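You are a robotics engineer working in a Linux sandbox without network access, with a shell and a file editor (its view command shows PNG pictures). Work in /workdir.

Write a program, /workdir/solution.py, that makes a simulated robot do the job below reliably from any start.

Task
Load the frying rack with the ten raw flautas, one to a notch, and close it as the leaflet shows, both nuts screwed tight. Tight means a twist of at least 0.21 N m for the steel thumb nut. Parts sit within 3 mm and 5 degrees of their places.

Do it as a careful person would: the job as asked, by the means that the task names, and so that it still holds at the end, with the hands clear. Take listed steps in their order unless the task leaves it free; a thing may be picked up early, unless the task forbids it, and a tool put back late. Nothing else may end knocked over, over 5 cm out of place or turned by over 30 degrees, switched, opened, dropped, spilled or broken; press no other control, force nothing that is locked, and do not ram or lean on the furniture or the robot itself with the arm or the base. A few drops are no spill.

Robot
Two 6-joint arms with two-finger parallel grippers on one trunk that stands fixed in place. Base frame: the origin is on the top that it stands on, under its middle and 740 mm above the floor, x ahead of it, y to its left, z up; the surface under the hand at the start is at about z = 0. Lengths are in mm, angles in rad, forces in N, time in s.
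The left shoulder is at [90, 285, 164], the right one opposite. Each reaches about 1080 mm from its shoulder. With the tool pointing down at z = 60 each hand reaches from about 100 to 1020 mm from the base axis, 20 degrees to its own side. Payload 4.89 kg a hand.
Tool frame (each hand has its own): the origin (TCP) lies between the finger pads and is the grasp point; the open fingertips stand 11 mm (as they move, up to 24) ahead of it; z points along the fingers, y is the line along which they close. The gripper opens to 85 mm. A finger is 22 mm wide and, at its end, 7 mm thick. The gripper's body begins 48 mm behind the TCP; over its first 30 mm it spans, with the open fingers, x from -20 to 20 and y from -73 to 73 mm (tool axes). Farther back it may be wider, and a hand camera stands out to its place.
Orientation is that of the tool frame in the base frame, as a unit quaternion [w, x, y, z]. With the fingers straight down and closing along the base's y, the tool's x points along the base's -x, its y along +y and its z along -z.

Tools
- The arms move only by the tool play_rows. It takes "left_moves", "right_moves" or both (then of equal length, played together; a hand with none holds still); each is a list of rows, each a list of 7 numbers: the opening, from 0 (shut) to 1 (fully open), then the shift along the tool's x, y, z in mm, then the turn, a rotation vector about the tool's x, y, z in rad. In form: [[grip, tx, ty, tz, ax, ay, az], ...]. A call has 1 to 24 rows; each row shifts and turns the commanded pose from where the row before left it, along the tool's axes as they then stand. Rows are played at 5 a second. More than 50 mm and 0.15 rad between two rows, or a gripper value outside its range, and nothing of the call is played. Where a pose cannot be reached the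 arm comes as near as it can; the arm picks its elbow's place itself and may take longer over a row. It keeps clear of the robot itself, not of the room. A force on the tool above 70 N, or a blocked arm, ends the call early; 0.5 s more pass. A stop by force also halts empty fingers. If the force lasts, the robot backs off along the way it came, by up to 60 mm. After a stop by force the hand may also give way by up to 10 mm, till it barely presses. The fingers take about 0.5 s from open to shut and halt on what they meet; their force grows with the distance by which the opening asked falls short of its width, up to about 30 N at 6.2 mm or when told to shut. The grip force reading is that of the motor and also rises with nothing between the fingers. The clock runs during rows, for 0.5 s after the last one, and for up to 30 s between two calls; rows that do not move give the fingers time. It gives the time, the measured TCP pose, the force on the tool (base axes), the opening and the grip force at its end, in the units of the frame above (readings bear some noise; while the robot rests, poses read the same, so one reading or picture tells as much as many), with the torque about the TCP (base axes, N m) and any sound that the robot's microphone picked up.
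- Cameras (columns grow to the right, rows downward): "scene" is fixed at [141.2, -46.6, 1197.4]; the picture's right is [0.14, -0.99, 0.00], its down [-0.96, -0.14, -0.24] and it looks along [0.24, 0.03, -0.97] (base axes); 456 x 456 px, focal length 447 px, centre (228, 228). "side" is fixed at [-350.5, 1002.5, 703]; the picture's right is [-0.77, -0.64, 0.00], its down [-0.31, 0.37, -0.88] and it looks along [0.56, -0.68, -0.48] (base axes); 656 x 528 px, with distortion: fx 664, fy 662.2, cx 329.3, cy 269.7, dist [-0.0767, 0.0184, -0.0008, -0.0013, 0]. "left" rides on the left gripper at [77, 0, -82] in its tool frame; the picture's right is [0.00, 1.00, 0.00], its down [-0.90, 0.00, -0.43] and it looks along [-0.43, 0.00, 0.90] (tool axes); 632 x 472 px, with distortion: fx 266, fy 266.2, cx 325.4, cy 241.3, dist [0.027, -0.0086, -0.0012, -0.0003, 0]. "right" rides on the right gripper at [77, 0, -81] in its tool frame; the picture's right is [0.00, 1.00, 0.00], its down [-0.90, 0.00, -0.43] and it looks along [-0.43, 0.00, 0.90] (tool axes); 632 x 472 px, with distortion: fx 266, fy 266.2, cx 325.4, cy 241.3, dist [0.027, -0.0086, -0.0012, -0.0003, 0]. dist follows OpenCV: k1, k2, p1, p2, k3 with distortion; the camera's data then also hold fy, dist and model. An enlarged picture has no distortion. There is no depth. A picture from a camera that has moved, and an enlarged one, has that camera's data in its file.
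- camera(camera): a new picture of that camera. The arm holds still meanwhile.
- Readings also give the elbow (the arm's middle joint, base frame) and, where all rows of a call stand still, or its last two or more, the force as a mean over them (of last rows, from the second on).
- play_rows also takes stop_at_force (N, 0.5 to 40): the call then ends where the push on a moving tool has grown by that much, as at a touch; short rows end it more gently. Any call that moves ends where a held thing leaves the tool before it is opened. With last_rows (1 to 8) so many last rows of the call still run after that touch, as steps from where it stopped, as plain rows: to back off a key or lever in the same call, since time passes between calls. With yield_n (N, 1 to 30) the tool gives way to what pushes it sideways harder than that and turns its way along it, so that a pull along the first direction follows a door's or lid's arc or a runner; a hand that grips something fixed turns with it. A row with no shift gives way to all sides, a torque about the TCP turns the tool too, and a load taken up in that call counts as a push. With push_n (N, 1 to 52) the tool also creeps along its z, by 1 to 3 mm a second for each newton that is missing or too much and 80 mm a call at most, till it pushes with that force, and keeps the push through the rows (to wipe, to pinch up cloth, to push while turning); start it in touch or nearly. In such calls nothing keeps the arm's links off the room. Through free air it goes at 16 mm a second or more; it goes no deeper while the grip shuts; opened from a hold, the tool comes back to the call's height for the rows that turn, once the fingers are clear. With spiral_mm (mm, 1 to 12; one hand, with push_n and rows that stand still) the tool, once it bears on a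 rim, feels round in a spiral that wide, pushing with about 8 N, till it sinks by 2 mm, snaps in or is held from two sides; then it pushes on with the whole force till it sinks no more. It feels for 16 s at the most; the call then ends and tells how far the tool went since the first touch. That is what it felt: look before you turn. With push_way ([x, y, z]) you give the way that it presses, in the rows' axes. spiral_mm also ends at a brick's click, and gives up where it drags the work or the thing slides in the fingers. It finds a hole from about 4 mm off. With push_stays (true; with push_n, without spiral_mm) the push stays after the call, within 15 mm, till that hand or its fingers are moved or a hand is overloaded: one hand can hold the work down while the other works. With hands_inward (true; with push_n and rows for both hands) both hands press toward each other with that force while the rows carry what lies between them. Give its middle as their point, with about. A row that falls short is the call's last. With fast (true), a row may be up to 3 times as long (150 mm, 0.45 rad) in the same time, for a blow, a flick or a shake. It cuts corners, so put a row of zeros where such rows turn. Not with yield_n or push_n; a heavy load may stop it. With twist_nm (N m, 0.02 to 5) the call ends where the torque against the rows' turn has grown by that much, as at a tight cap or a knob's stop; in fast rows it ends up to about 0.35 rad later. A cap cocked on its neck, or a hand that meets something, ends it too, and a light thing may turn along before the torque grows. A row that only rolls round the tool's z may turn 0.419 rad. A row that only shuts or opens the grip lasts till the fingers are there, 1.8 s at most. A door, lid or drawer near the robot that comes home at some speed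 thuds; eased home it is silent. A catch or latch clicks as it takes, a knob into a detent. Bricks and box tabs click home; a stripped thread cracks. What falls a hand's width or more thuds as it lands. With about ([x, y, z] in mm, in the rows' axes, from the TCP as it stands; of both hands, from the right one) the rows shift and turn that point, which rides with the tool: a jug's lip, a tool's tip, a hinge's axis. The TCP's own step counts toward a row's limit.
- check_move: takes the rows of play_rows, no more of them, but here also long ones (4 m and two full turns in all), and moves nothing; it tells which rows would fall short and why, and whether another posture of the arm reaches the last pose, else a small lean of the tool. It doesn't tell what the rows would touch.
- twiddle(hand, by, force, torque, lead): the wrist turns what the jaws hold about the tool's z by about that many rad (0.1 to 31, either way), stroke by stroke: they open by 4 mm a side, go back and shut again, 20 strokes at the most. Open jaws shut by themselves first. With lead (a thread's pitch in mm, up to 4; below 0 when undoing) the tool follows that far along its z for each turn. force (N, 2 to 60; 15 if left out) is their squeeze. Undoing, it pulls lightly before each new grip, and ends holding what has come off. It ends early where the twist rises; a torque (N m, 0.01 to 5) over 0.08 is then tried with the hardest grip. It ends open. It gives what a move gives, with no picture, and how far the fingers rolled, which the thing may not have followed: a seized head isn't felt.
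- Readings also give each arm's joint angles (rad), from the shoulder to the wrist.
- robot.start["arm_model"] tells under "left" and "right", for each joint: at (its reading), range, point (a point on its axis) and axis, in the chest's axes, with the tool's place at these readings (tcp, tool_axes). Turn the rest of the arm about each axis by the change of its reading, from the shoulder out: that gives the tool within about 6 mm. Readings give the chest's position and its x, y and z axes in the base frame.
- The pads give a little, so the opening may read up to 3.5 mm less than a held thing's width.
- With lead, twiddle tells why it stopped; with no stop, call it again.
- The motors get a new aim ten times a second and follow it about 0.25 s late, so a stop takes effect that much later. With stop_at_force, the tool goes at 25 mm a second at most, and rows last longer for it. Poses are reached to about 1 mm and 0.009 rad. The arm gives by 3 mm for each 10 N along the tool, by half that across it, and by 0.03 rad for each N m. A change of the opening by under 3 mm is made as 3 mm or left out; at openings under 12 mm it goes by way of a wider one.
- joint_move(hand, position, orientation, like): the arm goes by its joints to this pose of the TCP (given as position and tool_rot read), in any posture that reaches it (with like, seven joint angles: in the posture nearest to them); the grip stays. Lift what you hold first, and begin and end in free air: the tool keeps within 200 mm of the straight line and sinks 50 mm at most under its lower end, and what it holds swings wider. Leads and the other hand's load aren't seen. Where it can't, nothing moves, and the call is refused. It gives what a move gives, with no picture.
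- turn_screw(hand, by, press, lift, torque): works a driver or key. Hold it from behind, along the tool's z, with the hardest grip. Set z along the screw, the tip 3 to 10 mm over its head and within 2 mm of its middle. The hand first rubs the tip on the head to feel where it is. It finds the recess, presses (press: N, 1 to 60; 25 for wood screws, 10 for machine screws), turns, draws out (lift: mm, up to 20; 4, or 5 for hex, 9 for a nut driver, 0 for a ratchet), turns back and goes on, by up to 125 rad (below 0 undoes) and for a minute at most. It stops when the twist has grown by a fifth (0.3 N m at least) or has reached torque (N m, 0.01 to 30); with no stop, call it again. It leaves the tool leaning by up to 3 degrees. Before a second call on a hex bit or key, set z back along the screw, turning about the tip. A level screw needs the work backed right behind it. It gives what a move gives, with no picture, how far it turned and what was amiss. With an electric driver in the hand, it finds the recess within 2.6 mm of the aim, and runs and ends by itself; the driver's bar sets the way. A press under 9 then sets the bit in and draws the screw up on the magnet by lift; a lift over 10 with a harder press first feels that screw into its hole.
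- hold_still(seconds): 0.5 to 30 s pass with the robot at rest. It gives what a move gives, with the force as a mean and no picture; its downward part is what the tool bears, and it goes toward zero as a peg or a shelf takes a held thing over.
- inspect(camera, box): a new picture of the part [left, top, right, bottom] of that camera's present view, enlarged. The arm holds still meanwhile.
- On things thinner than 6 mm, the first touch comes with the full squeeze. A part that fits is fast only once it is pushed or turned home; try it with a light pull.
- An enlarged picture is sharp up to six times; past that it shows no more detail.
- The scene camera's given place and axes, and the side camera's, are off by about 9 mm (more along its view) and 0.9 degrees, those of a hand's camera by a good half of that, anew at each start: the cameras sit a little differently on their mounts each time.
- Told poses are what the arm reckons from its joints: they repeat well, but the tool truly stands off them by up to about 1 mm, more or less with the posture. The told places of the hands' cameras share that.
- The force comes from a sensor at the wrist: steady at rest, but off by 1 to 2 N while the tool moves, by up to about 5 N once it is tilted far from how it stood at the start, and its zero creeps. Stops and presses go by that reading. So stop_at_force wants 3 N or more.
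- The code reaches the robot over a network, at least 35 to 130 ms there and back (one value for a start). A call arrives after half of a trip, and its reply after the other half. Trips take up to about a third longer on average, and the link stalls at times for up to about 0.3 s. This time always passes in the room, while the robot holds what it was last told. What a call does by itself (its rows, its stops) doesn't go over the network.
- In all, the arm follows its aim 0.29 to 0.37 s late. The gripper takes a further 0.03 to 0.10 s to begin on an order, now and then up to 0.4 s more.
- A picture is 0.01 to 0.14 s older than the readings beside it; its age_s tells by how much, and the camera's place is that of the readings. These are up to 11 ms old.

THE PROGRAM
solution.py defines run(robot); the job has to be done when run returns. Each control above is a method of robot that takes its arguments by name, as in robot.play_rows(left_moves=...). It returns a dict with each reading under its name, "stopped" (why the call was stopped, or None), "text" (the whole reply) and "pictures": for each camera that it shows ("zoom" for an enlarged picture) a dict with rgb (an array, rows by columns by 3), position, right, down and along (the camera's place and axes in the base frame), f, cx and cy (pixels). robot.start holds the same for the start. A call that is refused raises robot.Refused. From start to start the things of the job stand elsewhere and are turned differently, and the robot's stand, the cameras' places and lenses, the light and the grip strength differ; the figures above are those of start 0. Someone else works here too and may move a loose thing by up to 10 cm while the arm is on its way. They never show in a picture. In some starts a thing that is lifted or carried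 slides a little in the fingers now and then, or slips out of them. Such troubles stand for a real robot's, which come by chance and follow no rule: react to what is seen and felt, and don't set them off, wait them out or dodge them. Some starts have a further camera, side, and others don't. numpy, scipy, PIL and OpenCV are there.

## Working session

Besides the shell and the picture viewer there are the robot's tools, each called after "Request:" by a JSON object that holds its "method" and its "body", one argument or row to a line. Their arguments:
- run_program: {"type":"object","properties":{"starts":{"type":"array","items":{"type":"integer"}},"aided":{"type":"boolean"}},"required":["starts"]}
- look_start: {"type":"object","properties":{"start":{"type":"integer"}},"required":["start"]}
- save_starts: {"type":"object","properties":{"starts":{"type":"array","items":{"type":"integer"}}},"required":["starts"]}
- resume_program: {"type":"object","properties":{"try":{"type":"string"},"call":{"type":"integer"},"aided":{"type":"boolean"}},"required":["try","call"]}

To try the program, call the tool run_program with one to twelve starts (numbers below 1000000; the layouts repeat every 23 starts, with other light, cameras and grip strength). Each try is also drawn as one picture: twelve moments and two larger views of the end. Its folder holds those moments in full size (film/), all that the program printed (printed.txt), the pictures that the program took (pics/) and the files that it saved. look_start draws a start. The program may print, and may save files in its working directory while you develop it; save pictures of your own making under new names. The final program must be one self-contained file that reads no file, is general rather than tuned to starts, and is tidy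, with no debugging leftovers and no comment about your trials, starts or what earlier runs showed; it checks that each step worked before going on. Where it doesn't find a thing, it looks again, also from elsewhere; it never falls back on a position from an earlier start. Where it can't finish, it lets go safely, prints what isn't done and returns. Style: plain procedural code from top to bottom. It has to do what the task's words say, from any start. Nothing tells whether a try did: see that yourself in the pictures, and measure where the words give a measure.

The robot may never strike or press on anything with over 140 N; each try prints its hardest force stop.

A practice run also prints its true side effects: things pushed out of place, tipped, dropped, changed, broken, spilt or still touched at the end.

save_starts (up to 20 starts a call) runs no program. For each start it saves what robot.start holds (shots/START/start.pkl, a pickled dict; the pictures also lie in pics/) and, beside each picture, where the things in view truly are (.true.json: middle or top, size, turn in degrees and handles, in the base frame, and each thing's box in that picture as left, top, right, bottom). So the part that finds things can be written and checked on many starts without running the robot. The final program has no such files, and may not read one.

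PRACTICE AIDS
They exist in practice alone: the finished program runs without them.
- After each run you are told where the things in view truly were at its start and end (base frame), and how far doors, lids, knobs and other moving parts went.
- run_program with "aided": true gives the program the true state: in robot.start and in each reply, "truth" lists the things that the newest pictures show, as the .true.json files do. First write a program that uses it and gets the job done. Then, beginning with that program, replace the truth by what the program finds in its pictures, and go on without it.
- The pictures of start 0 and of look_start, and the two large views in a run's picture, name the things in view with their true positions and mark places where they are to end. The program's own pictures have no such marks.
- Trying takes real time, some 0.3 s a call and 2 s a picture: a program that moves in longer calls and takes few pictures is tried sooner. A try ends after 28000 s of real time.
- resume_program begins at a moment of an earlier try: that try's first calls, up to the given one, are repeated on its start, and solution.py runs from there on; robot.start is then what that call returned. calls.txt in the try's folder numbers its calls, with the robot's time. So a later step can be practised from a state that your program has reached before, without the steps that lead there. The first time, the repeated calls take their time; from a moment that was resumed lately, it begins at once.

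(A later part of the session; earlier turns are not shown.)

```bash
cd /workdir; cat src/e_find.py
```

```text
# ---------------------------------------------------------------- finding things
COUNT = {"base": 1, "tray": 1, "board": 1, "grid": 1, "tier": 1, "handle": 1, "spacer": 4, "nut": 2, "flauta": 10}
LEAST_LIKENESS = {"base": 0.5, "tray": 0.5, "board": 0.5, "grid": 0.55, "tier": 0.55, "handle": 0.5, "spacer": 0.6,
                  "nut": 0.55, "flauta": 0.58}
LEVELS = {"grid": (20, 0, 45), "tier": (20, 0, 45), "handle": (8, 0, 30), "spacer": (0, 55),
          "nut": (0, 70), "flauta": (8, 45)}  # on which parts are looked for; after the first, those of fallen ones
TILT = {"grid": 0.1, "tier": 0.1, "handle": 0.12, "spacer": 0.45, "nut": 0.45, "flauta": 0.25}  # usual in a fallen part
SMALL, PLATES = ("spacer", "nut"), ("grid", "tier", "handle")
DRILL = [(340, 0, 0.25, 0), (270, 1.4, 0.25, 0.35), (330, 1.4, 0.55, -0.3), (270, 0, -0.1, 0), (330, -1.4, 0.55, 0.3),
         (270, -1.4, 0.1, -0.35), (260, 0, 0.5, 0), (300, 0.7, 0.3, 0), (300, -0.7, 0.3, 0)]


def parts_of(*kinds):
    return [part for part in S["parts"] if part["kind"] in kinds]


def loose(*kinds):
    return [part for part in parts_of(*kinds) if "seat" not in part and part is not S["held"]]


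def missing(kind):
    return COUNT[kind] - len(parts_of(kind))


def forget(part):
    S["parts"] = [other for other in S["parts"] if other is not part]
    S["last seen"][part["kind"]] = place_of(part)[:2]
    S["to seek"].add(part["kind"])


def move_rack(frame):
    S["rack"]["frame"] = flat(*frame[:3, 3], heading(frame))
    for part in S["parts"]:
        if "seat" in part:
            part["frame"] = S["rack"]["frame"] @ part["seat"]


def viewing(target, away, yaw, pitch, aside=0.0):
    """The tool frame at which the camera has a point so far away, above the fingers in its picture."""
    T = pointing([0, 0, 0], yaw, pitch)
    camera = camera_frame(T)
    return shift(*target - away * camera[:3, :3] @ unit(np.array([aside, -0.2, 1.0])) - camera[:3, 3]) @ T


def go_if_clear(goal):
    if clearance(goal, S["opening"][S["hand"]], obstacles(), loaded=True) > 25 and reachable(goal):
        travel(goal)
        return True
    return False


def look_at(target, away, margin, twist=0.0):
    """A picture of a point, from above or as nearly so as the arm allows; None if it allows none."""
    if not S["held"] and target[1] * SIDE[S["hand"]] > 170:
        use("left" if target[1] > 0 else "right")
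    outward = np.arctan2(*(target - shoulder())[1::-1])
    for yaw, pitch in itertools.product((0, 0.7, -0.7), (0.25, 0.45, 0.65, 0.05)):
        if go_if_clear(viewing(target, away, outward + twist + yaw, pitch + 0.3 * abs(twist))):
            return shoot(target, margin)
    return None


def look_for(kind, target, away, margin, twist):
    """A picture of a point in which a new part may be; one of metal is easily mistaken for bits of the others."""
    picture = look_at(target, away, margin, twist)
    if picture and kind != "flauta":
        picture["known"] = [part for part in parts_of("base", "flauta", *PLATES) if (kind in SMALL or "homes" in S)
                            and in_view(picture, project(picture, part_skin(part))).any()]
    return picture


def rests(kind, fallen):
    """The ways in which a part may rest on the level z = 0, as groups of frames."""
    def turned(frame, n, span=np.pi):
        return [turn(z=angle) @ frame for angle in np.arange(n) * span / n]

    if kind == "spacer":
        return [[shift(z=15)], turned(shift(z=10.5) @ ALONG_X, 15)]
    if kind == "nut":
        return [[shift(z=14)], [shift(z=6) @ turn(x=np.pi)], turned(shift(z=13.5) @ ALONG_X, 24, 2 * np.pi),
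                turned(shift(z=14.7) @ turn(y=1.035), 24, 2 * np.pi)]
    if kind == "flauta":
        return [turned(shift(z=11.5), 60)]
    toppled = shift(z=12.7) @ turn(x=1.618) if kind == "handle" else shift(z=10) @ turn(x=0.33)
    return [turned(np.eye(4), 90)] + ([turned(toppled, 180, 2 * np.pi)] if fallen else [])


def fitted(part, pictures, slack, others):
    """A part fitted to pictures, at about the tilt that it has."""
    kind = part["kind"]
    tilt = 0.1 * TILT[kind] if part.get("askew") else 0.02 if kind == "flauta" else 0
    yaw = 0.1 if kind in SMALL else 0.05 if kind == "flauta" else 0.02
    return fit(part, pictures, [slack, slack, slack, tilt, tilt, yaw], others=others)


def fitted_askew(part, pictures, slack):
    """A part that may have fallen, fitted to pictures from many tilts. It counts as level unless a tilt suits them
    clearly better. The grid's rods look alike, so it is also tried a rod further each way."""
    def tilted(start, angle):
        frame = nudged(start, shift(*start[:3, 3]), [0, 0, 0, tilt * np.cos(angle), tilt * np.sin(angle), 0])
        return fit(dict(part, frame=frame, askew=True), pictures, [slack] * 3 + [tilt / 2, tilt / 2, tilt / 3], others=others)

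    tilt, others = TILT[part["kind"]], covers(part["kind"])
    level = shift(*place_of(part)) @ part["rest"]
    starts = [level @ shift(x) for x in ((0, -ROD_PITCH, ROD_PITCH) if part["kind"] == "grid" else (0,))]
    found = [fitted(dict(part, frame=start, askew=False), pictures, slack, others) for start in starts]
    found += [tilted(start, angle) for start in starts for angle in np.arange(6) * np.pi / 3]
    return max(found, key=lambda part: part["likeness"] - 0.07 * part["askew"])


def covers(kind):
    """The solids that may hide a new part of a kind."""
    kinds = ("base", "handle") if kind in PLATES else ("base", "flauta") + PLATES if kind == "board" else ("base",) + PLATES
    return solids_of(part for part in S["parts"] if "seat" in part or part["kind"] in kinds and part["kind"] != kind)


def refit(part, pictures, slack):
    """Corrects the place of a part by new pictures. Gives whether they show it."""
    found = fitted(part, pictures, slack, solids_but(part))
    if found["likeness"] < LEAST_LIKENESS[part["kind"]] - 0.08:
        return False
    part.update(found)
    return True


def propped(part, eye):
    """The part slid along its line of sight to the lowest place where it shows and is clear of all known things;
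    None if it is one of those."""
    def near(solids):
        return [solid for solid in solids if distance(solid, frames[:, :3, 3]).min() < norm(points).max()]

    kind, ray, points = part["kind"], eye - place_of(part), kind_skin(part["kind"])
    levels = np.arange(8 if kind == "flauta" and missing("board") else 0, 101, 2) - part_skin(part)[:, 2].min()
    frames = np.array([shift(*ray * level / ray[2]) @ part["frame"] for level in levels])
    solids, cores = solids_but(), np.array([apply(frame, points[::4] / 2) for frame in frames])
    for peer in near(solids_of(parts_of(*SMALL) if kind in SMALL else parts_of(kind))):
        if np.mean(distance(peer, cores) < 0, 1).max() > 0.5:
            return None
    frames = frames[~hidden(frames[:, :3, 3] + 11 * unit(ray), eye, solids)]
    solids = near(solids) if len(frames) else []
    return next((dict(part, frame=frame) for frame in frames if gap(apply(frame, points), solids, 0.0) > -1.9), None)


def candidates(picture, kind, spot, level, fallen=False):
    """The parts of a kind that a picture may show on about a level, the likeliest first."""
    reach, count, keep = (62, 3, 16) if kind in SMALL else (72, 10, 40) if kind == "flauta" else (200, 6, 12)
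    tiles = [spot + [x, y, level] for x, y in itertools.product(2 * reach * np.arange(-2, 3), repeat=2)]
    tiles = [tile for tile in tiles if in_view(picture, project(picture, tile), -40)] if reach < 100 else [tiles[12]]
    sought = dict(kind=kind, shape=rack_shape(False, True)) if kind == "base" else dict(kind=kind)
    rough = [part for tile in tiles for group in rests(kind, fallen)
             for part in sweep(picture, [dict(sought, frame=shift(*tile) @ T) for T in group], reach, count)]
    rough = (part for part in likeliest_first(rough) if in_view(picture, project(picture, place_of(part)), 20)
             and distance(BACK_WALL, place_of(part)) > -10)
    if reach < 100:
        rough = filter(None, (propped(part, picture["frame"][:3, 3]) for part in rough if coloured(picture, part, []) > 0.1))
    found = [fitted(part, [picture], 1.5 if kind in SMALL else 4, [] if kind == "base" else covers(kind))
             for part in itertools.islice(rough, keep)]
    return likeliest_first(dict(part, rest=shift(*-place_of(part)) @ part["frame"]) for part in found
                           if part["likeness"] > LEAST_LIKENESS[kind] - 0.3)


def likeliest_first(parts):
    return sorted(parts, key=lambda part: -part["likeness"])


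def among(part, others):
    """Whether one of the others is of a part's kind and in its place."""
    return any(other["kind"] == part["kind"] and norm(place_of(other) - place_of(part)) < 12 for other in others)


def is_sure(part):
    return part["likeness"] > LEAST_LIKENESS[part["kind"]]


def has_room(part):
    """Whether a part can be where it seems to be. It may have pushed its neighbours aside a little."""
    fixed = [TABLE] + solids_of(other for other in S["parts"] if "seat" in other or other is S["rack"])
    if gap(part_skin(part), fixed) < -7 or distance(BACK_WALL, place_of(part)) < -10:
        return False
    if part["kind"] in PLATES:
        return all(norm(place_of(part) - place_of(other)) > 40 for other in loose(*PLATES))
    return gap(part_skin(part), solids_but()) > -10 and not among(part, S["parts"])


def shows_whole(picture, part):
    points = part_skin(part)
    return in_view(picture, project(picture, points)).all() and not hidden(points, picture["frame"][:3, 3], picture["hands"]).any()


def examined(part, picture):
    """A part that a picture may show, as two views agree on it once it has been seen from near; None if no two do."""
    kind, size, views = part["kind"], norm(kind_skin(part["kind"])).max(), [picture]
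    for twist in (-0.9, 0.9, 0.0):
        view = look_for(kind, place_of(part), 200 + size, 45 + size, twist)
        if view:
            found = [(fitted_askew(part, [other, view], 6), other) for other in views]
            best = likeliest_first(dict(seen, likeness=min(likeness(p, seen, covers(kind)) for p in (other, view)))
                                   for seen, other in found)[0]
            if best["likeness"] > LEAST_LIKENESS[kind] - 0.05:
                return best
            if max(best["likeness"], part["likeness"] - 0.4) < 0.3:
                return None
            views.append(view)
    return None


def note(part, picture, fallen):
    """Adds a part that a picture may show to the known ones, after a closer look if there is any doubt. Gives whether
    it is there."""
    if fallen or part["likeness"] < LEAST_LIKENESS[part["kind"]] + 0.15 or not shows_whole(picture, part):
        part = examined(part, picture)
    if part is None or not has_room(part):
        return False
    S["parts"].append(part)
    return True


def note_all(picture, kinds, spot, n, fallen, mistakes):
    """Notes the missing parts that a picture shows on their n-th level. Of doubtful ones only the likeliest are
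    examined, and none that has turned out a mistake before."""
    def is_new(part):
        return missing(part["kind"]) and has_room(part) and not among(part, mistakes)

    found, doubtful = [], []
    for kind in kinds:
        if missing(kind) and n < len(LEVELS[kind]):
            found += candidates(picture, kind, spot, LEVELS[kind][n], fallen)
    for part in likeliest_first(found):
        if is_new(part) and is_sure(part) and not note(part, picture, fallen):
            mistakes.append(part)
        elif is_new(part) and not among(part, doubtful):
            doubtful.append(part)
    doubtful = [fitted_askew(part, [picture], 3) for part in list(filter(is_new, doubtful))[:5]]
    for part in likeliest_first(doubtful)[:2]:
        if is_new(part) and part["likeness"] > LEAST_LIKENESS[part["kind"]] - 0.12 and not note(part, picture, True):
            mistakes.append(part)


def spots(hint, spacing):
    """Points all over the table, the nearest to a hint first."""
    grid = [hint + spacing * np.array([0.87 * i, j + i % 2 / 2]) for i in range(-4, 5) for j in range(-7, 8)]
    grid = np.unique(np.clip([p for p in grid if 0 < p[0] < 600 and abs(p[1]) < 680], [90, -580], [480, 580]), axis=0)
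    return [np.append(p, 0) for p in sorted(grid, key=lambda p: norm(p - hint))]


def search(kinds, wanted, fallen):
    """Looks over the table for parts of these kinds, first where they were last seen, till none of the wanted kinds
    is missing. With fallen, they may also lie askew and on top of other things."""
    away, margin, spacing = (400, 150, 230) if kinds[0] in SMALL else (450, 230, 260)
    hint, mistakes = S["last seen"][max(wanted, key=missing)], {0.0: [], 0.8: []}
    for spot, twist in sorted(itertools.product(spots(hint, spacing), mistakes),
                              key=lambda view: norm(view[0][:2] - hint) + (250 if fallen else 500) * view[1]):
        picture = any(map(missing, wanted)) and look_for(kinds[0], spot, away, margin, twist)
        if picture:
            for part in loose(*kinds):
                if norm(place_of(part) - spot) < 160 and shows_whole(picture, part):
                    if fitted(part, [picture], 3, solids_but(part))["likeness"] < 0.35:
                        forget(part)
            for n in range(3 if fallen or twist else 1):
                note_all(picture, kinds, spot, n, fallen, mistakes[twist])
    S["to seek"] -= set(wanted)


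def find_under(parts, kind):
    """Looks for the tray or board on which these parts lie; the job can be done without it."""
    if parts and missing(kind):
        spot = np.mean([place_of(part) for part in parts], 0) * [1, 1, 0]
        picture = look_at(spot, 450, 230)
        S["parts"] += filter(is_sure, candidates(picture, kind, spot, 0)[:1] if picture else [])


def find_rack():
    """Looks for the rack, first where it was last seen."""
    known = S["rack"]["frame"]
    for twist in (0.0, 0.8):
        for spot in spots(known[:2, 3], 260)[:7]:
            picture = look_at(spot, 460, 245, twist)
            found = picture and candidates(picture, "base", spot, 0)
            if found and is_sure(found[0]):
                yaw = heading(known) + wrap(heading(found[0]["frame"]) - heading(known), np.pi)
                move_rack(flat(*place_of(found[0])[:2], 0, yaw))
                S["rack is"] = "just found"
                return
    raise GiveUp("the rack isn't to be found")


def rack_shape(dots, plates):
    """The rack with all that is in it. Its dots, which a load shades, and the plates' edges are looked for as told."""
    load = [dict(solid, seen=solid["seen"] and plates and part["kind"] != "flauta") for part in S["parts"]
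            if "seat" in part for solid in solids_of([dict(part, frame=part["seat"])])]
    return [solid if dots or not load else dict(solid, holes=[]) for solid in SHAPES["base"]] + load


def follow_rack(picture, slack, by_posts):
    """Corrects the place of the rack by a picture; by_posts leaves out the plates, which have play on them. A slack
    under 1 mm means that the rack was seen there a moment ago."""
    def fit_rack(rack, slack, plates):
        rack = dict(rack, shape=rack_shape(True, plates))
        return fit(rack, [picture], [slack, slack, 0.25, 0, 0, slack / 150], others=others)

    others = solids_of(part for part in S["parts"] if "seat" not in part and part is not S["rack"])
    known = flat(*place_of(S["rack"])[:2], S["floor"][S["hand"]], heading(S["rack"]["frame"]))
    found = fit_rack(dict(S["rack"], frame=known), slack, True)
    least = 0.35 if S["rack is"] == "just found" or slack < 1 else 0.5
    if likeness(picture, dict(found, shape=rack_shape(False, True), play=1.0), others) < least:
        S["rack is"] = "lost"
        raise Setback("the rack isn't where it was")
    move_rack((fit_rack(found, 0.5, False) if by_posts else found)["frame"])


def calibrate():
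    """Finds how the working hand's camera truly sits, from pictures of the rack from many sides."""
    anchors, sightings = DOTS[[0, 4, 40, 44, 80, 84]], []
    scale = np.array([8, 8, 8, 0.012, 0.012, 0.012])

    def misses(x):
        mount, points = shift(*x[:3]) @ turn(*x[3:6]), apply(flat(*x[6:]), anchors)
        return np.concatenate([0.3 * x[:6] / scale] + [
            (project(dict(picture, frame=picture["tool"] @ CAMERA @ mount), points) - pixels).ravel()
            * pixel_size(picture, points[0]) for picture, pixels in sightings])

    for away, yaw, pitch, aside in DRILL * 3:
        middle = place_of(S["rack"]) + [0, 0, 8]
        outward = np.arctan2(*(middle - shoulder())[1::-1])
        if not go_if_clear(viewing(middle, away, outward / 2 + yaw * SIDE[S["hand"]], pitch, aside * SIDE[S["hand"]])):
            continue
        picture = shoot(middle, 150)
        guesses = [dict(S["rack"], frame=S["rack"]["frame"] @ turn(z=angle)) for angle in (-0.025, 0, 0.025)]
        slack = [3, 3, 5, 0.015, 0.015, 0.02]
        found = max((fit(part, [picture], slack) for part in sweep(picture, guesses, 35, 6)), key=lambda part: part["likeness"])
        found = fit(found, [picture], slack)
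        if found["likeness"] < 0.6:
            find_rack()
            continue
        sightings.append((picture, project(picture, apply(found["frame"], anchors))))
        while True:
            best = least_squares(misses, [0] * 6 + [*place_of(found), heading(found["frame"])],
                                 x_scale=[*scale, 8, 8, 8, 0.012])
            if best.fun.std() < 0.45 or len(sightings) == 1:
                break
            sightings.pop(0)
        S["mount"][S["hand"]] = shift(*best.x[:3]) @ turn(*best.x[3:6])
        move_rack(flat(*best.x[6:]))
        S["floor"][S["hand"]] = best.x[8]
        if len(sightings) >= 6:
            return
    raise GiveUp("the %s camera couldn't be calibrated" % S["hand"])
```

```bash
cd /workdir; sed -n 1,330p src/f_job.py
```

```text
# ---------------------------------------------------------------- taking things
WIDTH = {"flauta": 23.2, "spacer": 22, "nut": 27, "tier": 14, "grid": 44.4, "handle": 18}  # between the pads
SPARE = {"flauta": 14, "spacer": 16, "nut": 15, "tier": 16, "grid": 10, "handle": 22}  # more opening to come near it
RELEASE = {"flauta": 5, "spacer": 8, "nut": 9, "tier": 10, "grid": 8, "handle": 30}  # more opening to let it go
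GIVE = {"flauta": (6, 0, 0.8, 0, 0.012, 0), "spacer": (4, 0, 3.5, 0, 0.1, 0), "nut": (4, 0, 3.5, 0, 0.1, 0),
        "tier": (4, 0, 3.5, 0, 0.1, 0), "grid": (4, 0, 3.5, 0.03, 0.1, 0), "handle": (0.7, 0, 3.5, 0.08, 0.004, 0)}  # in a grip
GRIPS = {  # cost, where the fingertips are along the part, across it and up it, and the hand's pitch
    "flauta": [(0, 20, 0, -4, 0.26), (1, 20, 0, -3, 0.5), (2, 0, 0, -5, 0), (7, 0, 0, -2.5, 0), (8, 34, 0, -4, 0.26),
               (8, -30, 0, -5, 0), (11, 30, 0, -2.5, 0), (12, 52, 0, -3, 0), (13, 52, 0, -3, -0.4)]
    + [(14 + 2 * z + x / 15, x, 0, z, 0) for z in (0, 1.5, 3) for x in (0, 30)],
    "tier": [(abs(x) / 6 + 0.7 * (z + 3) + 20 * abs(pitch), x, 0, z, pitch)
             for x, z, pitch in itertools.product((0, -25, 25, -45, 45), (-3, 1.5, 4), (0, -0.3, 0.3))],
    "grid": [(3 * abs(n) + 0.7 * (z + 3) + 20 * abs(pitch), x, n * ROD_PITCH, z, pitch)
             for x, n, z, pitch in itertools.product((-22.5, 22.5), range(-2, 3), (-3, 1, 2.4), (0, -0.3, 0.3))],
    "handle": [(abs(x) / 5 + 0.4 * (z + 14) + 20 * abs(pitch), x, 0, z, pitch)
               for x, z, pitch in itertools.product((0, -20, 20), (-14, -6, -3), (0, -0.3, 0.3))]}
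SOFT_GRIP = 21.7  # the opening that holds a flauta without denting it
PITCHES = (-0.73, 1.02)  # between which the hand keeps off the table


def holds(part):
    if part["kind"] == "flauta":
        return reading("grip_force") > 1.5 or reading("width") > S["opening"][S["hand"]] + 1
    return abs(reading("width") - part["width"]) < 4.5


def shut_on(part):
    """Shuts the fingers on a part. A flauta is thinner from some sides; the opening is made to suit it."""
    set_opening(SOFT_GRIP if part["kind"] == "flauta" else 0)
    while part["kind"] == "flauta" and reading("grip_force") < 3 and S["opening"][S["hand"]] > SOFT_GRIP - 2:
        opening = S["opening"][S["hand"]] - (5 - reading("grip_force")) / 4.5
        set_opening(opening + 6)
        set_opening(opening)


def upright_pitch(axis):
    """The hand's pitch at which a spacer or nut stands upright, by its axis in the tool's frame."""
    return np.arctan2(axis[0], -axis[2])


def detour(kind, axis):
    """The cost of the leaning and the new grips that follow once a spacer or nut is held with this axis."""
    pitch = wrap(upright_pitch(axis), np.pi if kind == "spacer" else 2 * np.pi)
    if PITCHES[0] < pitch < PITCHES[1]:
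        return 0 if abs(pitch) < 0.03 else 1 + abs(pitch) + (kind == "nut")
    return 5 if PITCHES[0] - np.pi / 2 < pitch < PITCHES[1] + np.pi / 2 else 12


def small_grips(part):
    """Ways to take a spacer or nut: from any side if it stands; if it lies, across its axis or else by its ends."""
    def fingertips(tip, yaw):
        return raised(pointing(tip, yaw, pitch), floor + 2.5 + 11 * abs(np.sin(pitch)))

    kind, middle, axis = part["kind"], place_of(part), part["frame"][:3, 2]
    width, floor, stands = WIDTH[kind], part_skin(part)[:, 2].min(), abs(axis[2]) > 0.98
    yaws = np.arange(24) * np.pi / 12 if stands else np.arctan2(axis[1], axis[0]) + np.array([0, np.pi])
    for yaw, pitch in itertools.product(yaws, (0, 0.3, 0.5, 0.7, 0.9, 1, -0.3, -0.5, -0.66)):
        hand = pointing(middle, yaw, pitch)[:3, :3]
        cost = abs(pitch) + detour(kind, axis @ hand)
        if stands:
            yield cost, fingertips(middle + [0, 0, 3 if kind == "spacer" else -3], yaw), width
            continue
        yield cost, fingertips(middle + 5 * hand[:, 2], yaw), width
        for aside, roll in itertools.product((-11, 0, 11) if kind == "spacer" else (0,), (-0.45, 0, 0.45)):
            tips = fingertips(middle + aside * axis + 4 * hand[:, 2], yaw)
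            yield abs(pitch) + abs(roll) + 9, nudged(tips, part["frame"], [0, 0, 0, 0, 0, roll]), width
        if abs(axis[2]) < 0.2:
            centre, length = (middle, 30) if kind == "spacer" else (middle - 4 * axis, 20)
            yield abs(pitch) + 8, fingertips(centre, yaw + np.pi / 2), length


def grips(part):
    """Ways to take a part: their cost, the tool frame as shifted to the fingertips, and the width between the pads.
    Flautas and the handle's bar are round, so the hand may roll about them."""
    kind, frame, rolls = part["kind"], part["frame"], [(0, 0)]
    if kind in SMALL:
        return list(small_grips(part))
    rolled = roll_of(frame)
    if kind == "flauta":
        rolls = [(12 * abs(roll), roll - rolled) for roll in (0, -0.4, 0.4)]
    if kind == "handle":
        frame, rolls = frame @ shift(z=BAR), [(12 * abs(roll - rolled), roll - rolled) for roll in (0, -0.2, 0.2)]
    return [(cost + more, frame @ turn(x=roll) @ turn(z=angle + np.pi / 2 * (kind == "grid")) @ pointing(tips, 0, pitch),
             WIDTH[kind]) for cost, *tips, pitch in GRIPS[kind] for more, roll in rolls for angle in (0, np.pi)]


def effort(T):
    """How awkward a tool frame is for the working arm."""
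    arm = posture(T)
    return 99.0 if arm is None else 0.12 * arm[1] ** 2 + norm(T[:2, 3] - shoulder()[:2]) / 700


def best_first(options, room):
    """Goes through options that begin with their cost, the cheapest first. The function room gives an option's
    clearance; a small one adds to its cost, and none rules it out."""
    waiting, options = [], sorted((option for option in options if option[0] < 50), key=lambda option: option[0])
    for option in options + [(np.inf,)]:
        waiting.sort(key=lambda entry: entry[0])
        while waiting and waiting[0][0] <= option[0]:
            yield waiting.pop(0)[1]
        free = room(option) if option[0] < np.inf else 0
        if free > 1:
            waiting.append((option[0] + 4 / min(free, 10) - 0.4, option))


def hands_for(parts):
    """Puts the hands to work in turn, first the one that suits these parts."""
    sides = np.array([place_of(part)[1] for part in parts])
    left_first = sides.max() > -100 if parts[0]["kind"] == "flauta" else sides.mean() > 150
    for hand in ("left", "right") if left_first else ("right", "left"):
        use(hand, wide=max(sides * SIDE[hand]) > 200)
        yield hand


def way_in(frames, opening, solids):
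    """The least clearance of the empty hand at these tool frames and on its way to the first of them."""
    free = np.inf
    for T in frames + [frames[0] @ shift(z=-back) for back in (25, 60, 130)]:
        free = min(free, clearance(T, opening, solids)) if free > 1 else free
    return free


def choose_grip(parts):
    """The part to take, the tool frame to take it with and its width there, with a hand opened for it; or None.
    The more setbacks a step has had, the more chance has a say, so that the same grip isn't tried over and over."""
    random = np.random.default_rng(S["setbacks"])
    for hand in hands_for(parts):
        options = []
        for part in parts:
            for (cost, tips, width), tight in itertools.product(grips(part), (False, True)):
                grip = raised(tips, 2.2 + 11 * abs(tips[2, 0])) @ shift(z=-fingertip(width))
                cost += effort(grip) + 2 * part.get("failures", 0) + 5 * tight
                cost += random.uniform(0, 3 * np.clip(S["setbacks"] - 1, 0, 4))
                options.append((cost, part, grip, width, width + (5.5 if tight else SPARE[part["kind"]])))
        for _, part, grip, width, opening in itertools.islice(
                best_first(options, lambda option: way_in([option[2]], option[4], obstacles(option[1]))), 150):
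            if abs(opening - S["opening"][hand]) > 0.1:
                set_opening(opening)
            if reachable(*(grip @ shift(z=z) for z in (-130, -60, 6))):
                return part, grip, width
    return None


def drag(part):
    """Draws a part out of a spot that is too tight for the fingers, with their shut tips pressed lightly on its top."""
    points = part_skin(part)
    middle = points[norm((points - place_of(part))[:, :2]) < 20]
    top, things = np.append(place_of(part)[:2], middle[:, 2].max()), obstacles(part)[1:]
    ways = [30 * np.array([np.cos(angle), np.sin(angle), 0]) for angle in np.arange(12) * np.pi / 6]
    ways = [way for way in ways if min(gap(points + share * way + [0, 0, 3], things) for share in (0.3, 0.6, 1)) > -1]
    forget(part)
    for _ in hands_for([part]):
        options, solids = [], obstacles()
        for way, yaw, pitch in itertools.product(ways, np.arange(8) * np.pi / 4, (0, 0.4, 0.8)):
            T = pointing(top + [0, 0, 11 * np.sin(pitch)], yaw, pitch) @ shift(x=-11 * bool(pitch), z=-fingertip(0))
            room = gap((top + 2 * way)[None], things, 60)
            options.append((effort(T) + 2 * pitch - room / 8, T, way))
        set_opening(0)
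        for _, T, way in itertools.islice(
                best_first(options, lambda option: way_in([option[1], shift(*option[2]) @ option[1]], 0, solids)), 60):
            if reachable(T @ shift(z=-130), T, shift(*way) @ T):
                travel(T @ shift(z=-60))
                if not feel(shift(z=5) @ T, 4) and feel(shift(z=-4) @ T, 3, step=0.6):
                    feel(shift(*way) @ aim(), 10, step=2.5)
                return


def take(parts):
    """Takes the handiest of these parts."""
    choice, kind = choose_grip(parts), parts[0]["kind"]
    if not choice or choice[0].get("failures", 0) > 2:
        drag(choice[0] if choice else parts[0])
        raise Setback("the fingers had no room round a " + kind)
    part, grip, width = choice
    on_part, pictures = inverse(part["frame"]) @ grip, []
    part.update(failures=part.get("failures", 0) + 1, width=width, tries=0)
    part.pop("bound for", None)
    travel(grip @ shift(z=-130))
    for back, slack in ((130, 4.0), (45, 1.5)):
        if pictures and feel(grip @ shift(z=-back), 5):
            raise Setback("the hand met something above the " + kind)
        pictures.append(shoot(part_skin(part), 35 if kind in SMALL else 18))
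        if not refit(part, pictures, slack):
            forget(part)
            raise Setback("the %s isn't where it was" % kind)
        grip = part["frame"] @ on_part
    move(grip @ shift(z=-40))
    if feel(grip, 4, step=3.5) and norm(tool()[:3, 3] - grip[:3, 3]) > 2.5:
        raise Setback("the fingers met something beside the " + kind)
    opening = S["opening"][S["hand"]]
    shut_on(part)
    if not holds(part):
        set_opening(opening)
        raise Setback("the fingers missed the " + kind)
    in_hand = inverse(on_part)
    in_hand[[0, 2], 3] = apply(inverse(tool()), place_of(part))[[0, 2]]
    if kind in SMALL and width == WIDTH[kind]:
        axis = in_hand[:3, 2] * (-1 if kind == "spacer" and in_hand[2, 2] > 0 else 1)
        in_hand = shift(in_hand[0, 3], 0, in_hand[2, 3]) @ turn(y=np.arctan2(axis[0], axis[2]))
    if kind == "flauta":
        in_hand = in_hand @ turn(x=np.arctan(in_hand[1, 2] / in_hand[1, 1]))
    part["taken from"] = part["frame"]
    part["in hand"], S["held"] = in_hand, part
    move(shift(z=12) @ aim(), shift(z=12) @ aim() @ shift(z=-100 if kind in SMALL else -40))


def look_in_hand(picture):
    """Sees whether the held part has slid between the fingers, and where to. Of a flauta only the half before the
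    fingers shows well, and only its slide along itself matters."""
    part = S["held"]
    kind, about, covers = part["kind"], tool() @ shift(z=fingertip(part["width"]) - 6), []
    if kind == "flauta":
        about, covers = part["frame"], [dict(box(-50, 50, -30, 30, -60, 60), frame=about @ shift(x=-55))]
    give, play_in_grip = np.array(GIVE[kind]), np.array([0, 0.15, 0, 0.002, 0, 0.002])
    kept = fit(part, [picture], 0.1 * give + play_in_grip, about, covers)
    slid = fit(dict(part, frame=shift(z=-give[2]) @ part["frame"]), [picture], give + play_in_grip, about, covers)
    found = slid if slid["likeness"] > kept["likeness"] + 0.1 else kept
    if found["likeness"] > 0.25:
        part.update({"frame": found["frame"], "in hand": inverse(tool()) @ found["frame"]})
    return found["likeness"] > 0.25


def let_go():
    set_opening(S["held"]["width"] + RELEASE[S["held"]["kind"]])
    S["held"] = None


# ---------------------------------------------------------------- putting things down
THREAD_START = 8.0  # how far above its seat a nut begins to bite
SEAM = 89.5  # the height on the posts at which the thread ends and parts may catch
PITCH_OF_THREAD, TWIST = 1.25, 0.32  # mm a turn, and N m: half as much again as counts as tight


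def free_spots(part):
    """Tool frames, with their costs, that put the held spacer or nut on the table as nearly upright as can be."""
    in_hand, things = part["in hand"], obstacles()[1:]
    upright = upright_pitch(in_hand[:3, 2])
    pitch = next(p for p in upright + np.array([0, 1, -1, 2, -2]) * np.pi / 2 if PITCHES[0] < p < PITCHES[1])
    for x, y in itertools.product(range(200, 480, 25), range(-510, 60, 25)):
        spot = np.array([x, y, 10.0])
        free = gap(spot[None], things, 110)
        for yaw in np.arange(8) * np.pi / 4 if free > 30 else ():
            T = pointing([0, 0, 0], yaw, pitch)
            lowest = apply(T @ in_hand, kind_skin(part["kind"]))[:, 2].min()
            T = shift(*np.array([x, y, -lowest]) - apply(T, in_hand[:3, 3]) * [1, 1, 0]) @ T
            yield effort(T) + norm(spot - [330, -200, 10]) / 250 + 120 / free, T


def handy(part, solids):
    """Whether a spacer or nut is so placed that the hand has ample room for one of the best grips on it."""
    ways = grips(part)
    least = min(cost for cost, _, _ in ways)
    frames = (tips @ shift(z=-fingertip(width)) for cost, tips, width in ways if cost < least + 0.2)
    return any(way_in([T], WIDTH[part["kind"]] + SPARE[part["kind"]], solids) > 8 and effort(T) < 1.2 for T in frames)


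def tipped(roll):
    """How the handle's frame moves as it is tipped over a long edge of its plate."""
    return nudged(np.eye(4), shift(y=-12.5 * np.sign(roll)), [0, 0, 0, roll, 0, 0])


def home_spots(part):
    """Tool frames, with their costs, that put the held flauta or plate where one of its kind has lain. A handle that
    was taken lying is put down tipped, but upright enough to fall back on its plate."""
    kinds, rolls = (PLATES, (0, -0.45, 0.45)) if part["kind"] == "handle" else ([part["kind"]], [0])
    for frame in [home["frame"] for home in S["homes"] if home["kind"] in kinds] + [part["taken from"]]:
        cost = 5 * (norm((frame - part["taken from"])[:3, 3]) < 20) + 25 * (frame is part["taken from"])
        for angle, roll in itertools.product((0, np.pi), rolls):
            T = frame @ turn(z=angle) @ tipped(roll) @ inverse(part["in hand"])
            yield cost + effort(T) + 6 * norm(lean_and_yaw(T)[0]) ** 2, T


def set_down():
    """Puts the held part down for a new grip."""
    def room(option):
        T, width = option[1], part["width"] + RELEASE[kind]
        if kind not in SMALL:
            return clearance(shift(z=6) @ T, width, [TABLE] + things, True)
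        free = min(5 * clearance(T, width, [TABLE]), clearance(T, width, things, True) - 12)
        return free if free > 1 and handy(dict(part, frame=T @ part["in hand"]), things) else 0

    part, things = S["held"], obstacles()[1:]
    kind = part["kind"]
    look_in_hand(shoot(part_skin(part), 35))
    for _, goal in itertools.islice(best_first((free_spots if kind in SMALL else home_spots)(part), room), 60):
        if reachable(shift(z=60) @ goal, goal, goal @ shift(z=-70)):
            travel(shift(z=60) @ goal)
            if not feel(shift(z=6) @ goal, 4):
                feel(shift(z=-4) @ goal, 3, step=1.0)
            let_go()
            T = part["frame"]
            if kind in SMALL:
                axis = T[:3, 2] * ([0, 0, 1] if abs(T[2, 2]) > 0.7 else [1, 1, 0])
                T[:3, :3] = Rotation.align_vectors([axis], [T[:3, 2]])[0].as_matrix() @ T[:3, :3]
            if kind == "handle" and abs(roll_of(T)) < 0.7:
                T = T @ inverse(tipped(roll_of(T)))
            part.update(frame=T, failures=-2, askew=False)
            move(aim() @ shift(z=-70))
            return
    raise GiveUp("there is no free spot for the " + kind)


def choose_seat(seat):
    """The turn of the held part on its seat that suits the arm best, and how far above the seat it is let go."""
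    def room(option):
        width, strokes = WIDTH[kind] + RELEASE[kind], (0.8, -0.8) if kind == "nut" else ()
        free = clearance(option[1], width, solids) + (1 if kind == "flauta" else 0)
        way = [shift(z=z) @ option[1] for z in (15, 40, 80)] + [option[1] @ turn(z=angle) for angle in strokes]
        return min([free] + [clearance(T, width, solids) + 2 for T in way if free > 1])

    part = S["held"]
    kind, solids, options = part["kind"], obstacles(), []
    angles = np.arange(0, 6.28, np.pi / 12 if kind in SMALL else np.pi)
    for angle, drop in itertools.product(angles, range(0, 24, 2) if kind == "spacer" else [0]):
        goal = shift(z=drop) @ S["rack"]["frame"] @ seat @ turn(z=angle) @ inverse(part["in hand"])
        if norm(lean_and_yaw(goal)[0]) < (0.05 if kind == "nut" else 1.1):
            options.append((effort(goal) + drop / 10, goal, seat @ turn(z=angle), drop))
    for _, goal, turned, drop in itertools.islice(best_first(options, room), 30):
        if reachable(shift(z=120) @ goal, goal):
            return turned, drop
    return None


def over_seat(part, seat, rise, aside=(0.0, 0.0)):
    """The tool frame that has the part so far above its seat, and aside along x and y."""
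    return shift(*aside, rise) @ S["rack"]["frame"] @ seat @ inverse(part["in hand"])


def height_over(seat):
    return place_of(S["held"])[2] - apply(S["rack"]["frame"], seat[:3, 3])[2]
```

```bash
cd /workdir; sed -n 330,601p src/f_job.py
```

```text
    return place_of(S["held"])[2] - apply(S["rack"]["frame"], seat[:3, 3])[2]


def slide_down(seat, rises, rest):
    """Lowers the held part along the posts, through these rises, till it bears at about the rise rest. Where it
    catches, it is rubbed to and fro under a light push, each time along another line."""
    def bears():
        return reading("force")[2] - hanging[2] > 2

    part, hanging, aside, strokes = S["held"], reading("force"), np.zeros(2), 0
    for rise in rises:
        while feel(over_seat(part, seat, rise, aside), 3, step=2.0) or bears():
            caught, first = height_over(seat), strokes
            while strokes == first or bears():
                strokes += 1
                if caught < rest + (0 if strokes < 5 else 6 if strokes < 13 else 25 if part["kind"] == "spacer" else 12):
                    return
                if strokes > 16:
                    raise Setback("the %s catches on a post" % part["kind"])
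                way = (1.7 + 0.1 * strokes) * np.array([np.cos(2.4 * strokes), np.sin(2.4 * strokes)])
                play([over_seat(part, seat, caught - 1.5, aside + np.sin(phase) * way)
                      for phase in np.arange(11) * np.pi / 5])
            aside += 0.12 * (reading("force") - hanging)[:2]
    if rises[-1] > rest:
        feel(over_seat(part, seat, rest - 3, aside), 3, step=1.0)


def put_in(seat, drop):
    """Lowers the held part onto its seat in the rack, or to drop above it, and lets it go."""
    part = S["held"]
    kind, underside = part["kind"], apply(seat, kind_skin(part["kind"]))[:, 2].min()
    high, low = POST_TOP + 40 - underside, 24 if kind == "flauta" else POST_TOP + 10 - underside
    part["tries"] += 1
    part["bound for"] = seat
    travel(over_seat(part, seat, high))
    for rise, slack, margin in ((high, 2.0, 90), (low, 0.8, 50)):
        if rise == low and feel(over_seat(part, seat, low), 4):
            raise Setback("the %s met something above the rack" % kind)
        picture = shoot(part_skin(part), margin)
        follow_rack(picture, slack, kind != "flauta")
        if not look_in_hand(picture) and rise == low:
            raise Setback("the %s doesn't show between the fingers" % kind)
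    S["rack is"] = "known"
    move(over_seat(part, seat, low - 3))
    if kind == "flauta":
        feel(over_seat(part, seat, 0), 3, step=2.0)
        if height_over(seat) > 9:
            raise Setback("the flauta didn't go into its notch")
    else:
        rest = THREAD_START if kind == "nut" else drop
        last = rest if drop > 3 else rest + 4
        stops = np.array([POST_TOP - 2, POST_TOP - 6, SEAM + 3, SEAM - 1.5, SEAM - 5]) - underside
        slide_down(seat, [*stops[stops > last + 1], last], rest)
    if kind != "nut":
        let_go()
    S["held"] = None
    count_as_seated(part)
    if kind != "nut":
        move(over_seat(part, seat, max(low + 25, 70)))


def count_as_seated(part):
    """Takes a part to be on the seat that it was bound for, till a look tells otherwise."""
    seat = part.pop("bound for")
    part.update(seat=seat, frame=S["rack"]["frame"] @ seat, placings=part.get("placings", 0) + 1, askew=False)
    if part["kind"] != "nut":
        S["to confirm"] = [other for other in parts_of(part["kind"]) if "seat" in other and (
            other is part or part["kind"] == "flauta" and abs(other["seat"][2, 3] - seat[2, 3]) < 1)]


def confirm():
    """Sees that the parts just placed sit on their seats, from up to three sides; one that doesn't is loose again."""
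    kind = S["to confirm"][0]["kind"]
    points = np.concatenate([part_skin(part) for part in S["to confirm"]])
    for twist in (None, 0.0, 0.9):
        picture = shoot(points, 50) if twist is None else look_at(points.mean(0), 280, 130, twist)
        if picture:
            follow_rack(picture, 1.5, False)
            found = [fitted(part, [picture], 1.5 if twist is None else 3.5, solids_but(part)) for part in S["to confirm"]]
            astray = [(part, seen) for part, seen in zip(S["to confirm"], found) if not sits(part, seen)]
            S["to confirm"] = [part for part, _ in astray]
        if not S["to confirm"]:
            return
    S["to confirm"] = []
    for part, seen in astray:
        del part["seat"]
        part.update(frame=seen["frame"], askew=True)
        if seen["likeness"] < LEAST_LIKENESS[kind] - 0.1:
            forget(part)
    raise Setback("a %s isn't on its seat" % kind)


def sits(part, seen):
    """Whether a part is seen where it counts as seated. Notches and posts leave it play in one direction at most."""
    along, across, up = abs((inverse(part["frame"]) @ seen["frame"])[:3, 3])
    return (seen["likeness"] > LEAST_LIKENESS[part["kind"]] - 0.2 and along < 1.8 + 0.6 * part["placings"]
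            and across < 5 and up < 3.5)


def twiddle(by):
    """Turns the nut between the fingers by so many rad, or till it is tight. Gives whether the twist got there."""
    reply = call("twiddle", hand=S["hand"], by=by, force=15, torque=TWIST, lead=np.copysign(PITCH_OF_THREAD, by))
    S["opening"][S["hand"]], S["aim"][S["hand"]] = float(reading("width")), tool()
    return "torque" in (reply["stopped"] or "")


def screw_on(nut):
    """Gives the nut that was last put on a post some turns. It is tight once the twist is reached on its seat."""
    if "rise" in nut:
        over = over_seat(nut, nut["seat"], 70)
        if norm(tool()[:3, 3] - over[:3, 3]) > 15:
            travel(over)
        set_opening(WIDTH["nut"] + SPARE["nut"])
        picture = shoot(part_skin(nut), 60)
        follow_rack(picture, 1.0, True)
        lifted = dict(nut, frame=shift(z=nut["rise"]) @ nut["frame"])
        seen = fit(lifted, [picture], [0.7, 0.7, 2.5, 0, 0, 0], others=solids_but(nut))
        if seen["likeness"] < 0.35:
            forget(nut)
            raise Setback("the nut isn't on its post")
        nut["rise"] = place_of(seen)[2] - place_of(nut)[2]
        if nut["stopped"] and nut["rise"] < 2.5:
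            nut["tight"] = True
            return
        grip = seen["frame"] @ inverse(nut["in hand"])
        move(shift(z=25) @ grip)
        if feel(grip, 4, step=3.5):
            raise Setback("the fingers met something beside the nut")
        if nut["stopped"]:
            twiddle(-6)
    nut.update(rise=nut.get("rise", THREAD_START), stopped=False)
    before = tool()[2, 3]
    nut["stopped"] = twiddle(25)
    nut["rise"] = max(nut["rise"] + tool()[2, 3] - before, 0)
    move(over_seat(nut, nut["seat"], 70))


# ---------------------------------------------------------------- the job

def leaflet():
    """What goes into the rack, in its order: the kind of each part and its seat in the rack's frame. The notches are
    filled from the right, so that no flauta is carried over the others."""
    def flautas(z):
        return [("flauta", flat(x, 0, z, np.pi / 2)) for x in NOTCHES[::1 if S["rack"]["frame"][1, 0] > 0 else -1]]

    def pair(kind, z):
        return [(kind, shift(x, 0, z)) for x in (-POST, POST)]

    return (flautas(25.5) + pair("spacer", 28.5) + [("tier", shift(z=43.5))] + flautas(63.5) + pair("spacer", 66.5)
            + [("grid", shift(z=81.5)), ("handle", shift(z=89.5))] + pair("nut", 108.5))


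def steps_left():
    done = [part["seat"][:3, 3] for part in S["parts"] if "seat" in part and part.get("tight", part["kind"] != "nut")]
    return [(kind, seat) for kind, seat in leaflet() if not any(norm(seat[:3, 3] - place) < 1 for place in done)]


def work_on(kind, seat):
    """Does what comes next on the way to getting a part of this kind onto its seat."""
    if S["rack is"] == "lost":
        if S["held"] and kind in PLATES:
            set_down()
        find_rack()
    if S["to confirm"]:
        return confirm()
    for nut in parts_of("nut"):
        if "seat" in nut and not nut.get("tight"):
            return screw_on(nut)
    if not S["held"]:
        if kind in S["to seek"] or not loose(kind):
            search(SMALL if kind in SMALL else PLATES if kind in PLATES else [kind], [kind], True)
        if not loose(kind):
            raise GiveUp("no %s is to be found" % kind)
        in_the_way = [part for part in loose(kind) if distance(SHAPES["base"][0], apply(
            inverse(S["rack"]["frame"]), part_skin(part) * [1, 1, 0])).min() < 8]
        take(in_the_way or loose(kind))
    choice = S["held"]["tries"] < 3 and choose_seat(seat)
    if choice:
        put_in(*choice)
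    else:
        set_down()


def back_off():
    """Takes the hand out of whatever it was doing. A part that was lost right over its seat may well be on it."""
    part = S["held"]
    over_it = part and "bound for" in part and norm((S["rack"]["frame"] @ part["bound for"] - part["frame"])[:2, 3]) < 6
    if part and not holds(part):
        S["held"] = None
        if over_it:
            part.update(rise=THREAD_START, stopped=False)
            count_as_seated(part)
        else:
            forget(part)
    elif part and part["tries"] == 2:
        S["rack is"] = "lost"
    ways_out = [raised(aim(), 190), aim() @ shift(z=-70)][::1 if over_it else -1] if aim()[2, 3] < 190 else []
    for T in itertools.islice(filter(passes, ways_out), 1):
        play(route([T], 15.0))


def set_up(robot):
    start = robot.start
    rack = dict(kind="base", frame=shift(340, 20))
    S.update(robot=robot, reading=start, hand="right", held=None, parts=[], rack=rack, aim={}, floor={},
             opening={hand: FULL_OPENING for hand in SIDE}, mount={hand: np.eye(4) for hand in SIDE},
             shoulders={hand: np.add(start["arm_model"][hand]["point"][0], start["chest position"]) for hand in SIDE})
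    S["to confirm"], S["to seek"], S["rack is"] = [], set(), "lost"
    S["lens"] = {hand: start["pictures"][hand] for hand in SIDE}
    S["last seen"] = {kind: np.array([380.0, -330] if kind not in SMALL else [190.0, -330]) for kind in COUNT}
    S["last seen"]["flauta"] = np.array([360.0, 290])


def survey():
    """Calibrates both cameras and finds all parts."""
    use("right")
    find_rack()
    if missing("base"):
        S["parts"].append(S["rack"])
    calibrate()
    search(PLATES, PLATES, False)
    find_under(loose(*PLATES), "tray")
    search(SMALL, SMALL, False)
    use("left")
    calibrate()
    search(["flauta"], ["flauta"], False)
    find_under(loose("flauta"), "board")
    S["homes"] = [dict(part) for part in loose("flauta", *PLATES)]
    S["rack is"] = "known"


def load_and_close():
    attempts, setbacks, troubled = [], [], False
    while steps_left():
        step = len(steps_left())
        attempts.append(step)
        S["setbacks"] = setbacks.count(step)
        if attempts.count(step) > 20:
            raise GiveUp("a %s wouldn't go into its place" % steps_left()[0][0])
        try:
            if troubled:
                back_off()
            troubled = False
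            if "homes" not in S:
                survey()
            work_on(*steps_left()[0])
        except Setback as setback:
            print("Trying again:", setback)
            setbacks.append(step)
            troubled = True


def stand_clear():
    """Puts down what is still held and takes both hands aside."""
    try:
        back_off()
        if S["held"]:
            set_down()
        use("left")
        use("right")
    except (GiveUp, Setback) as why:
        print("The hands aren't clear:", why)


def run(robot):
    set_up(robot)
    try:
        load_and_close()
        print("The rack is loaded and closed, and both nuts are tight.")
    except GiveUp as why:
        print("Stopped, as %s. Not yet in place: %s." % (why, ", ".join(kind for kind, _ in steps_left())))
    stand_clear()
```

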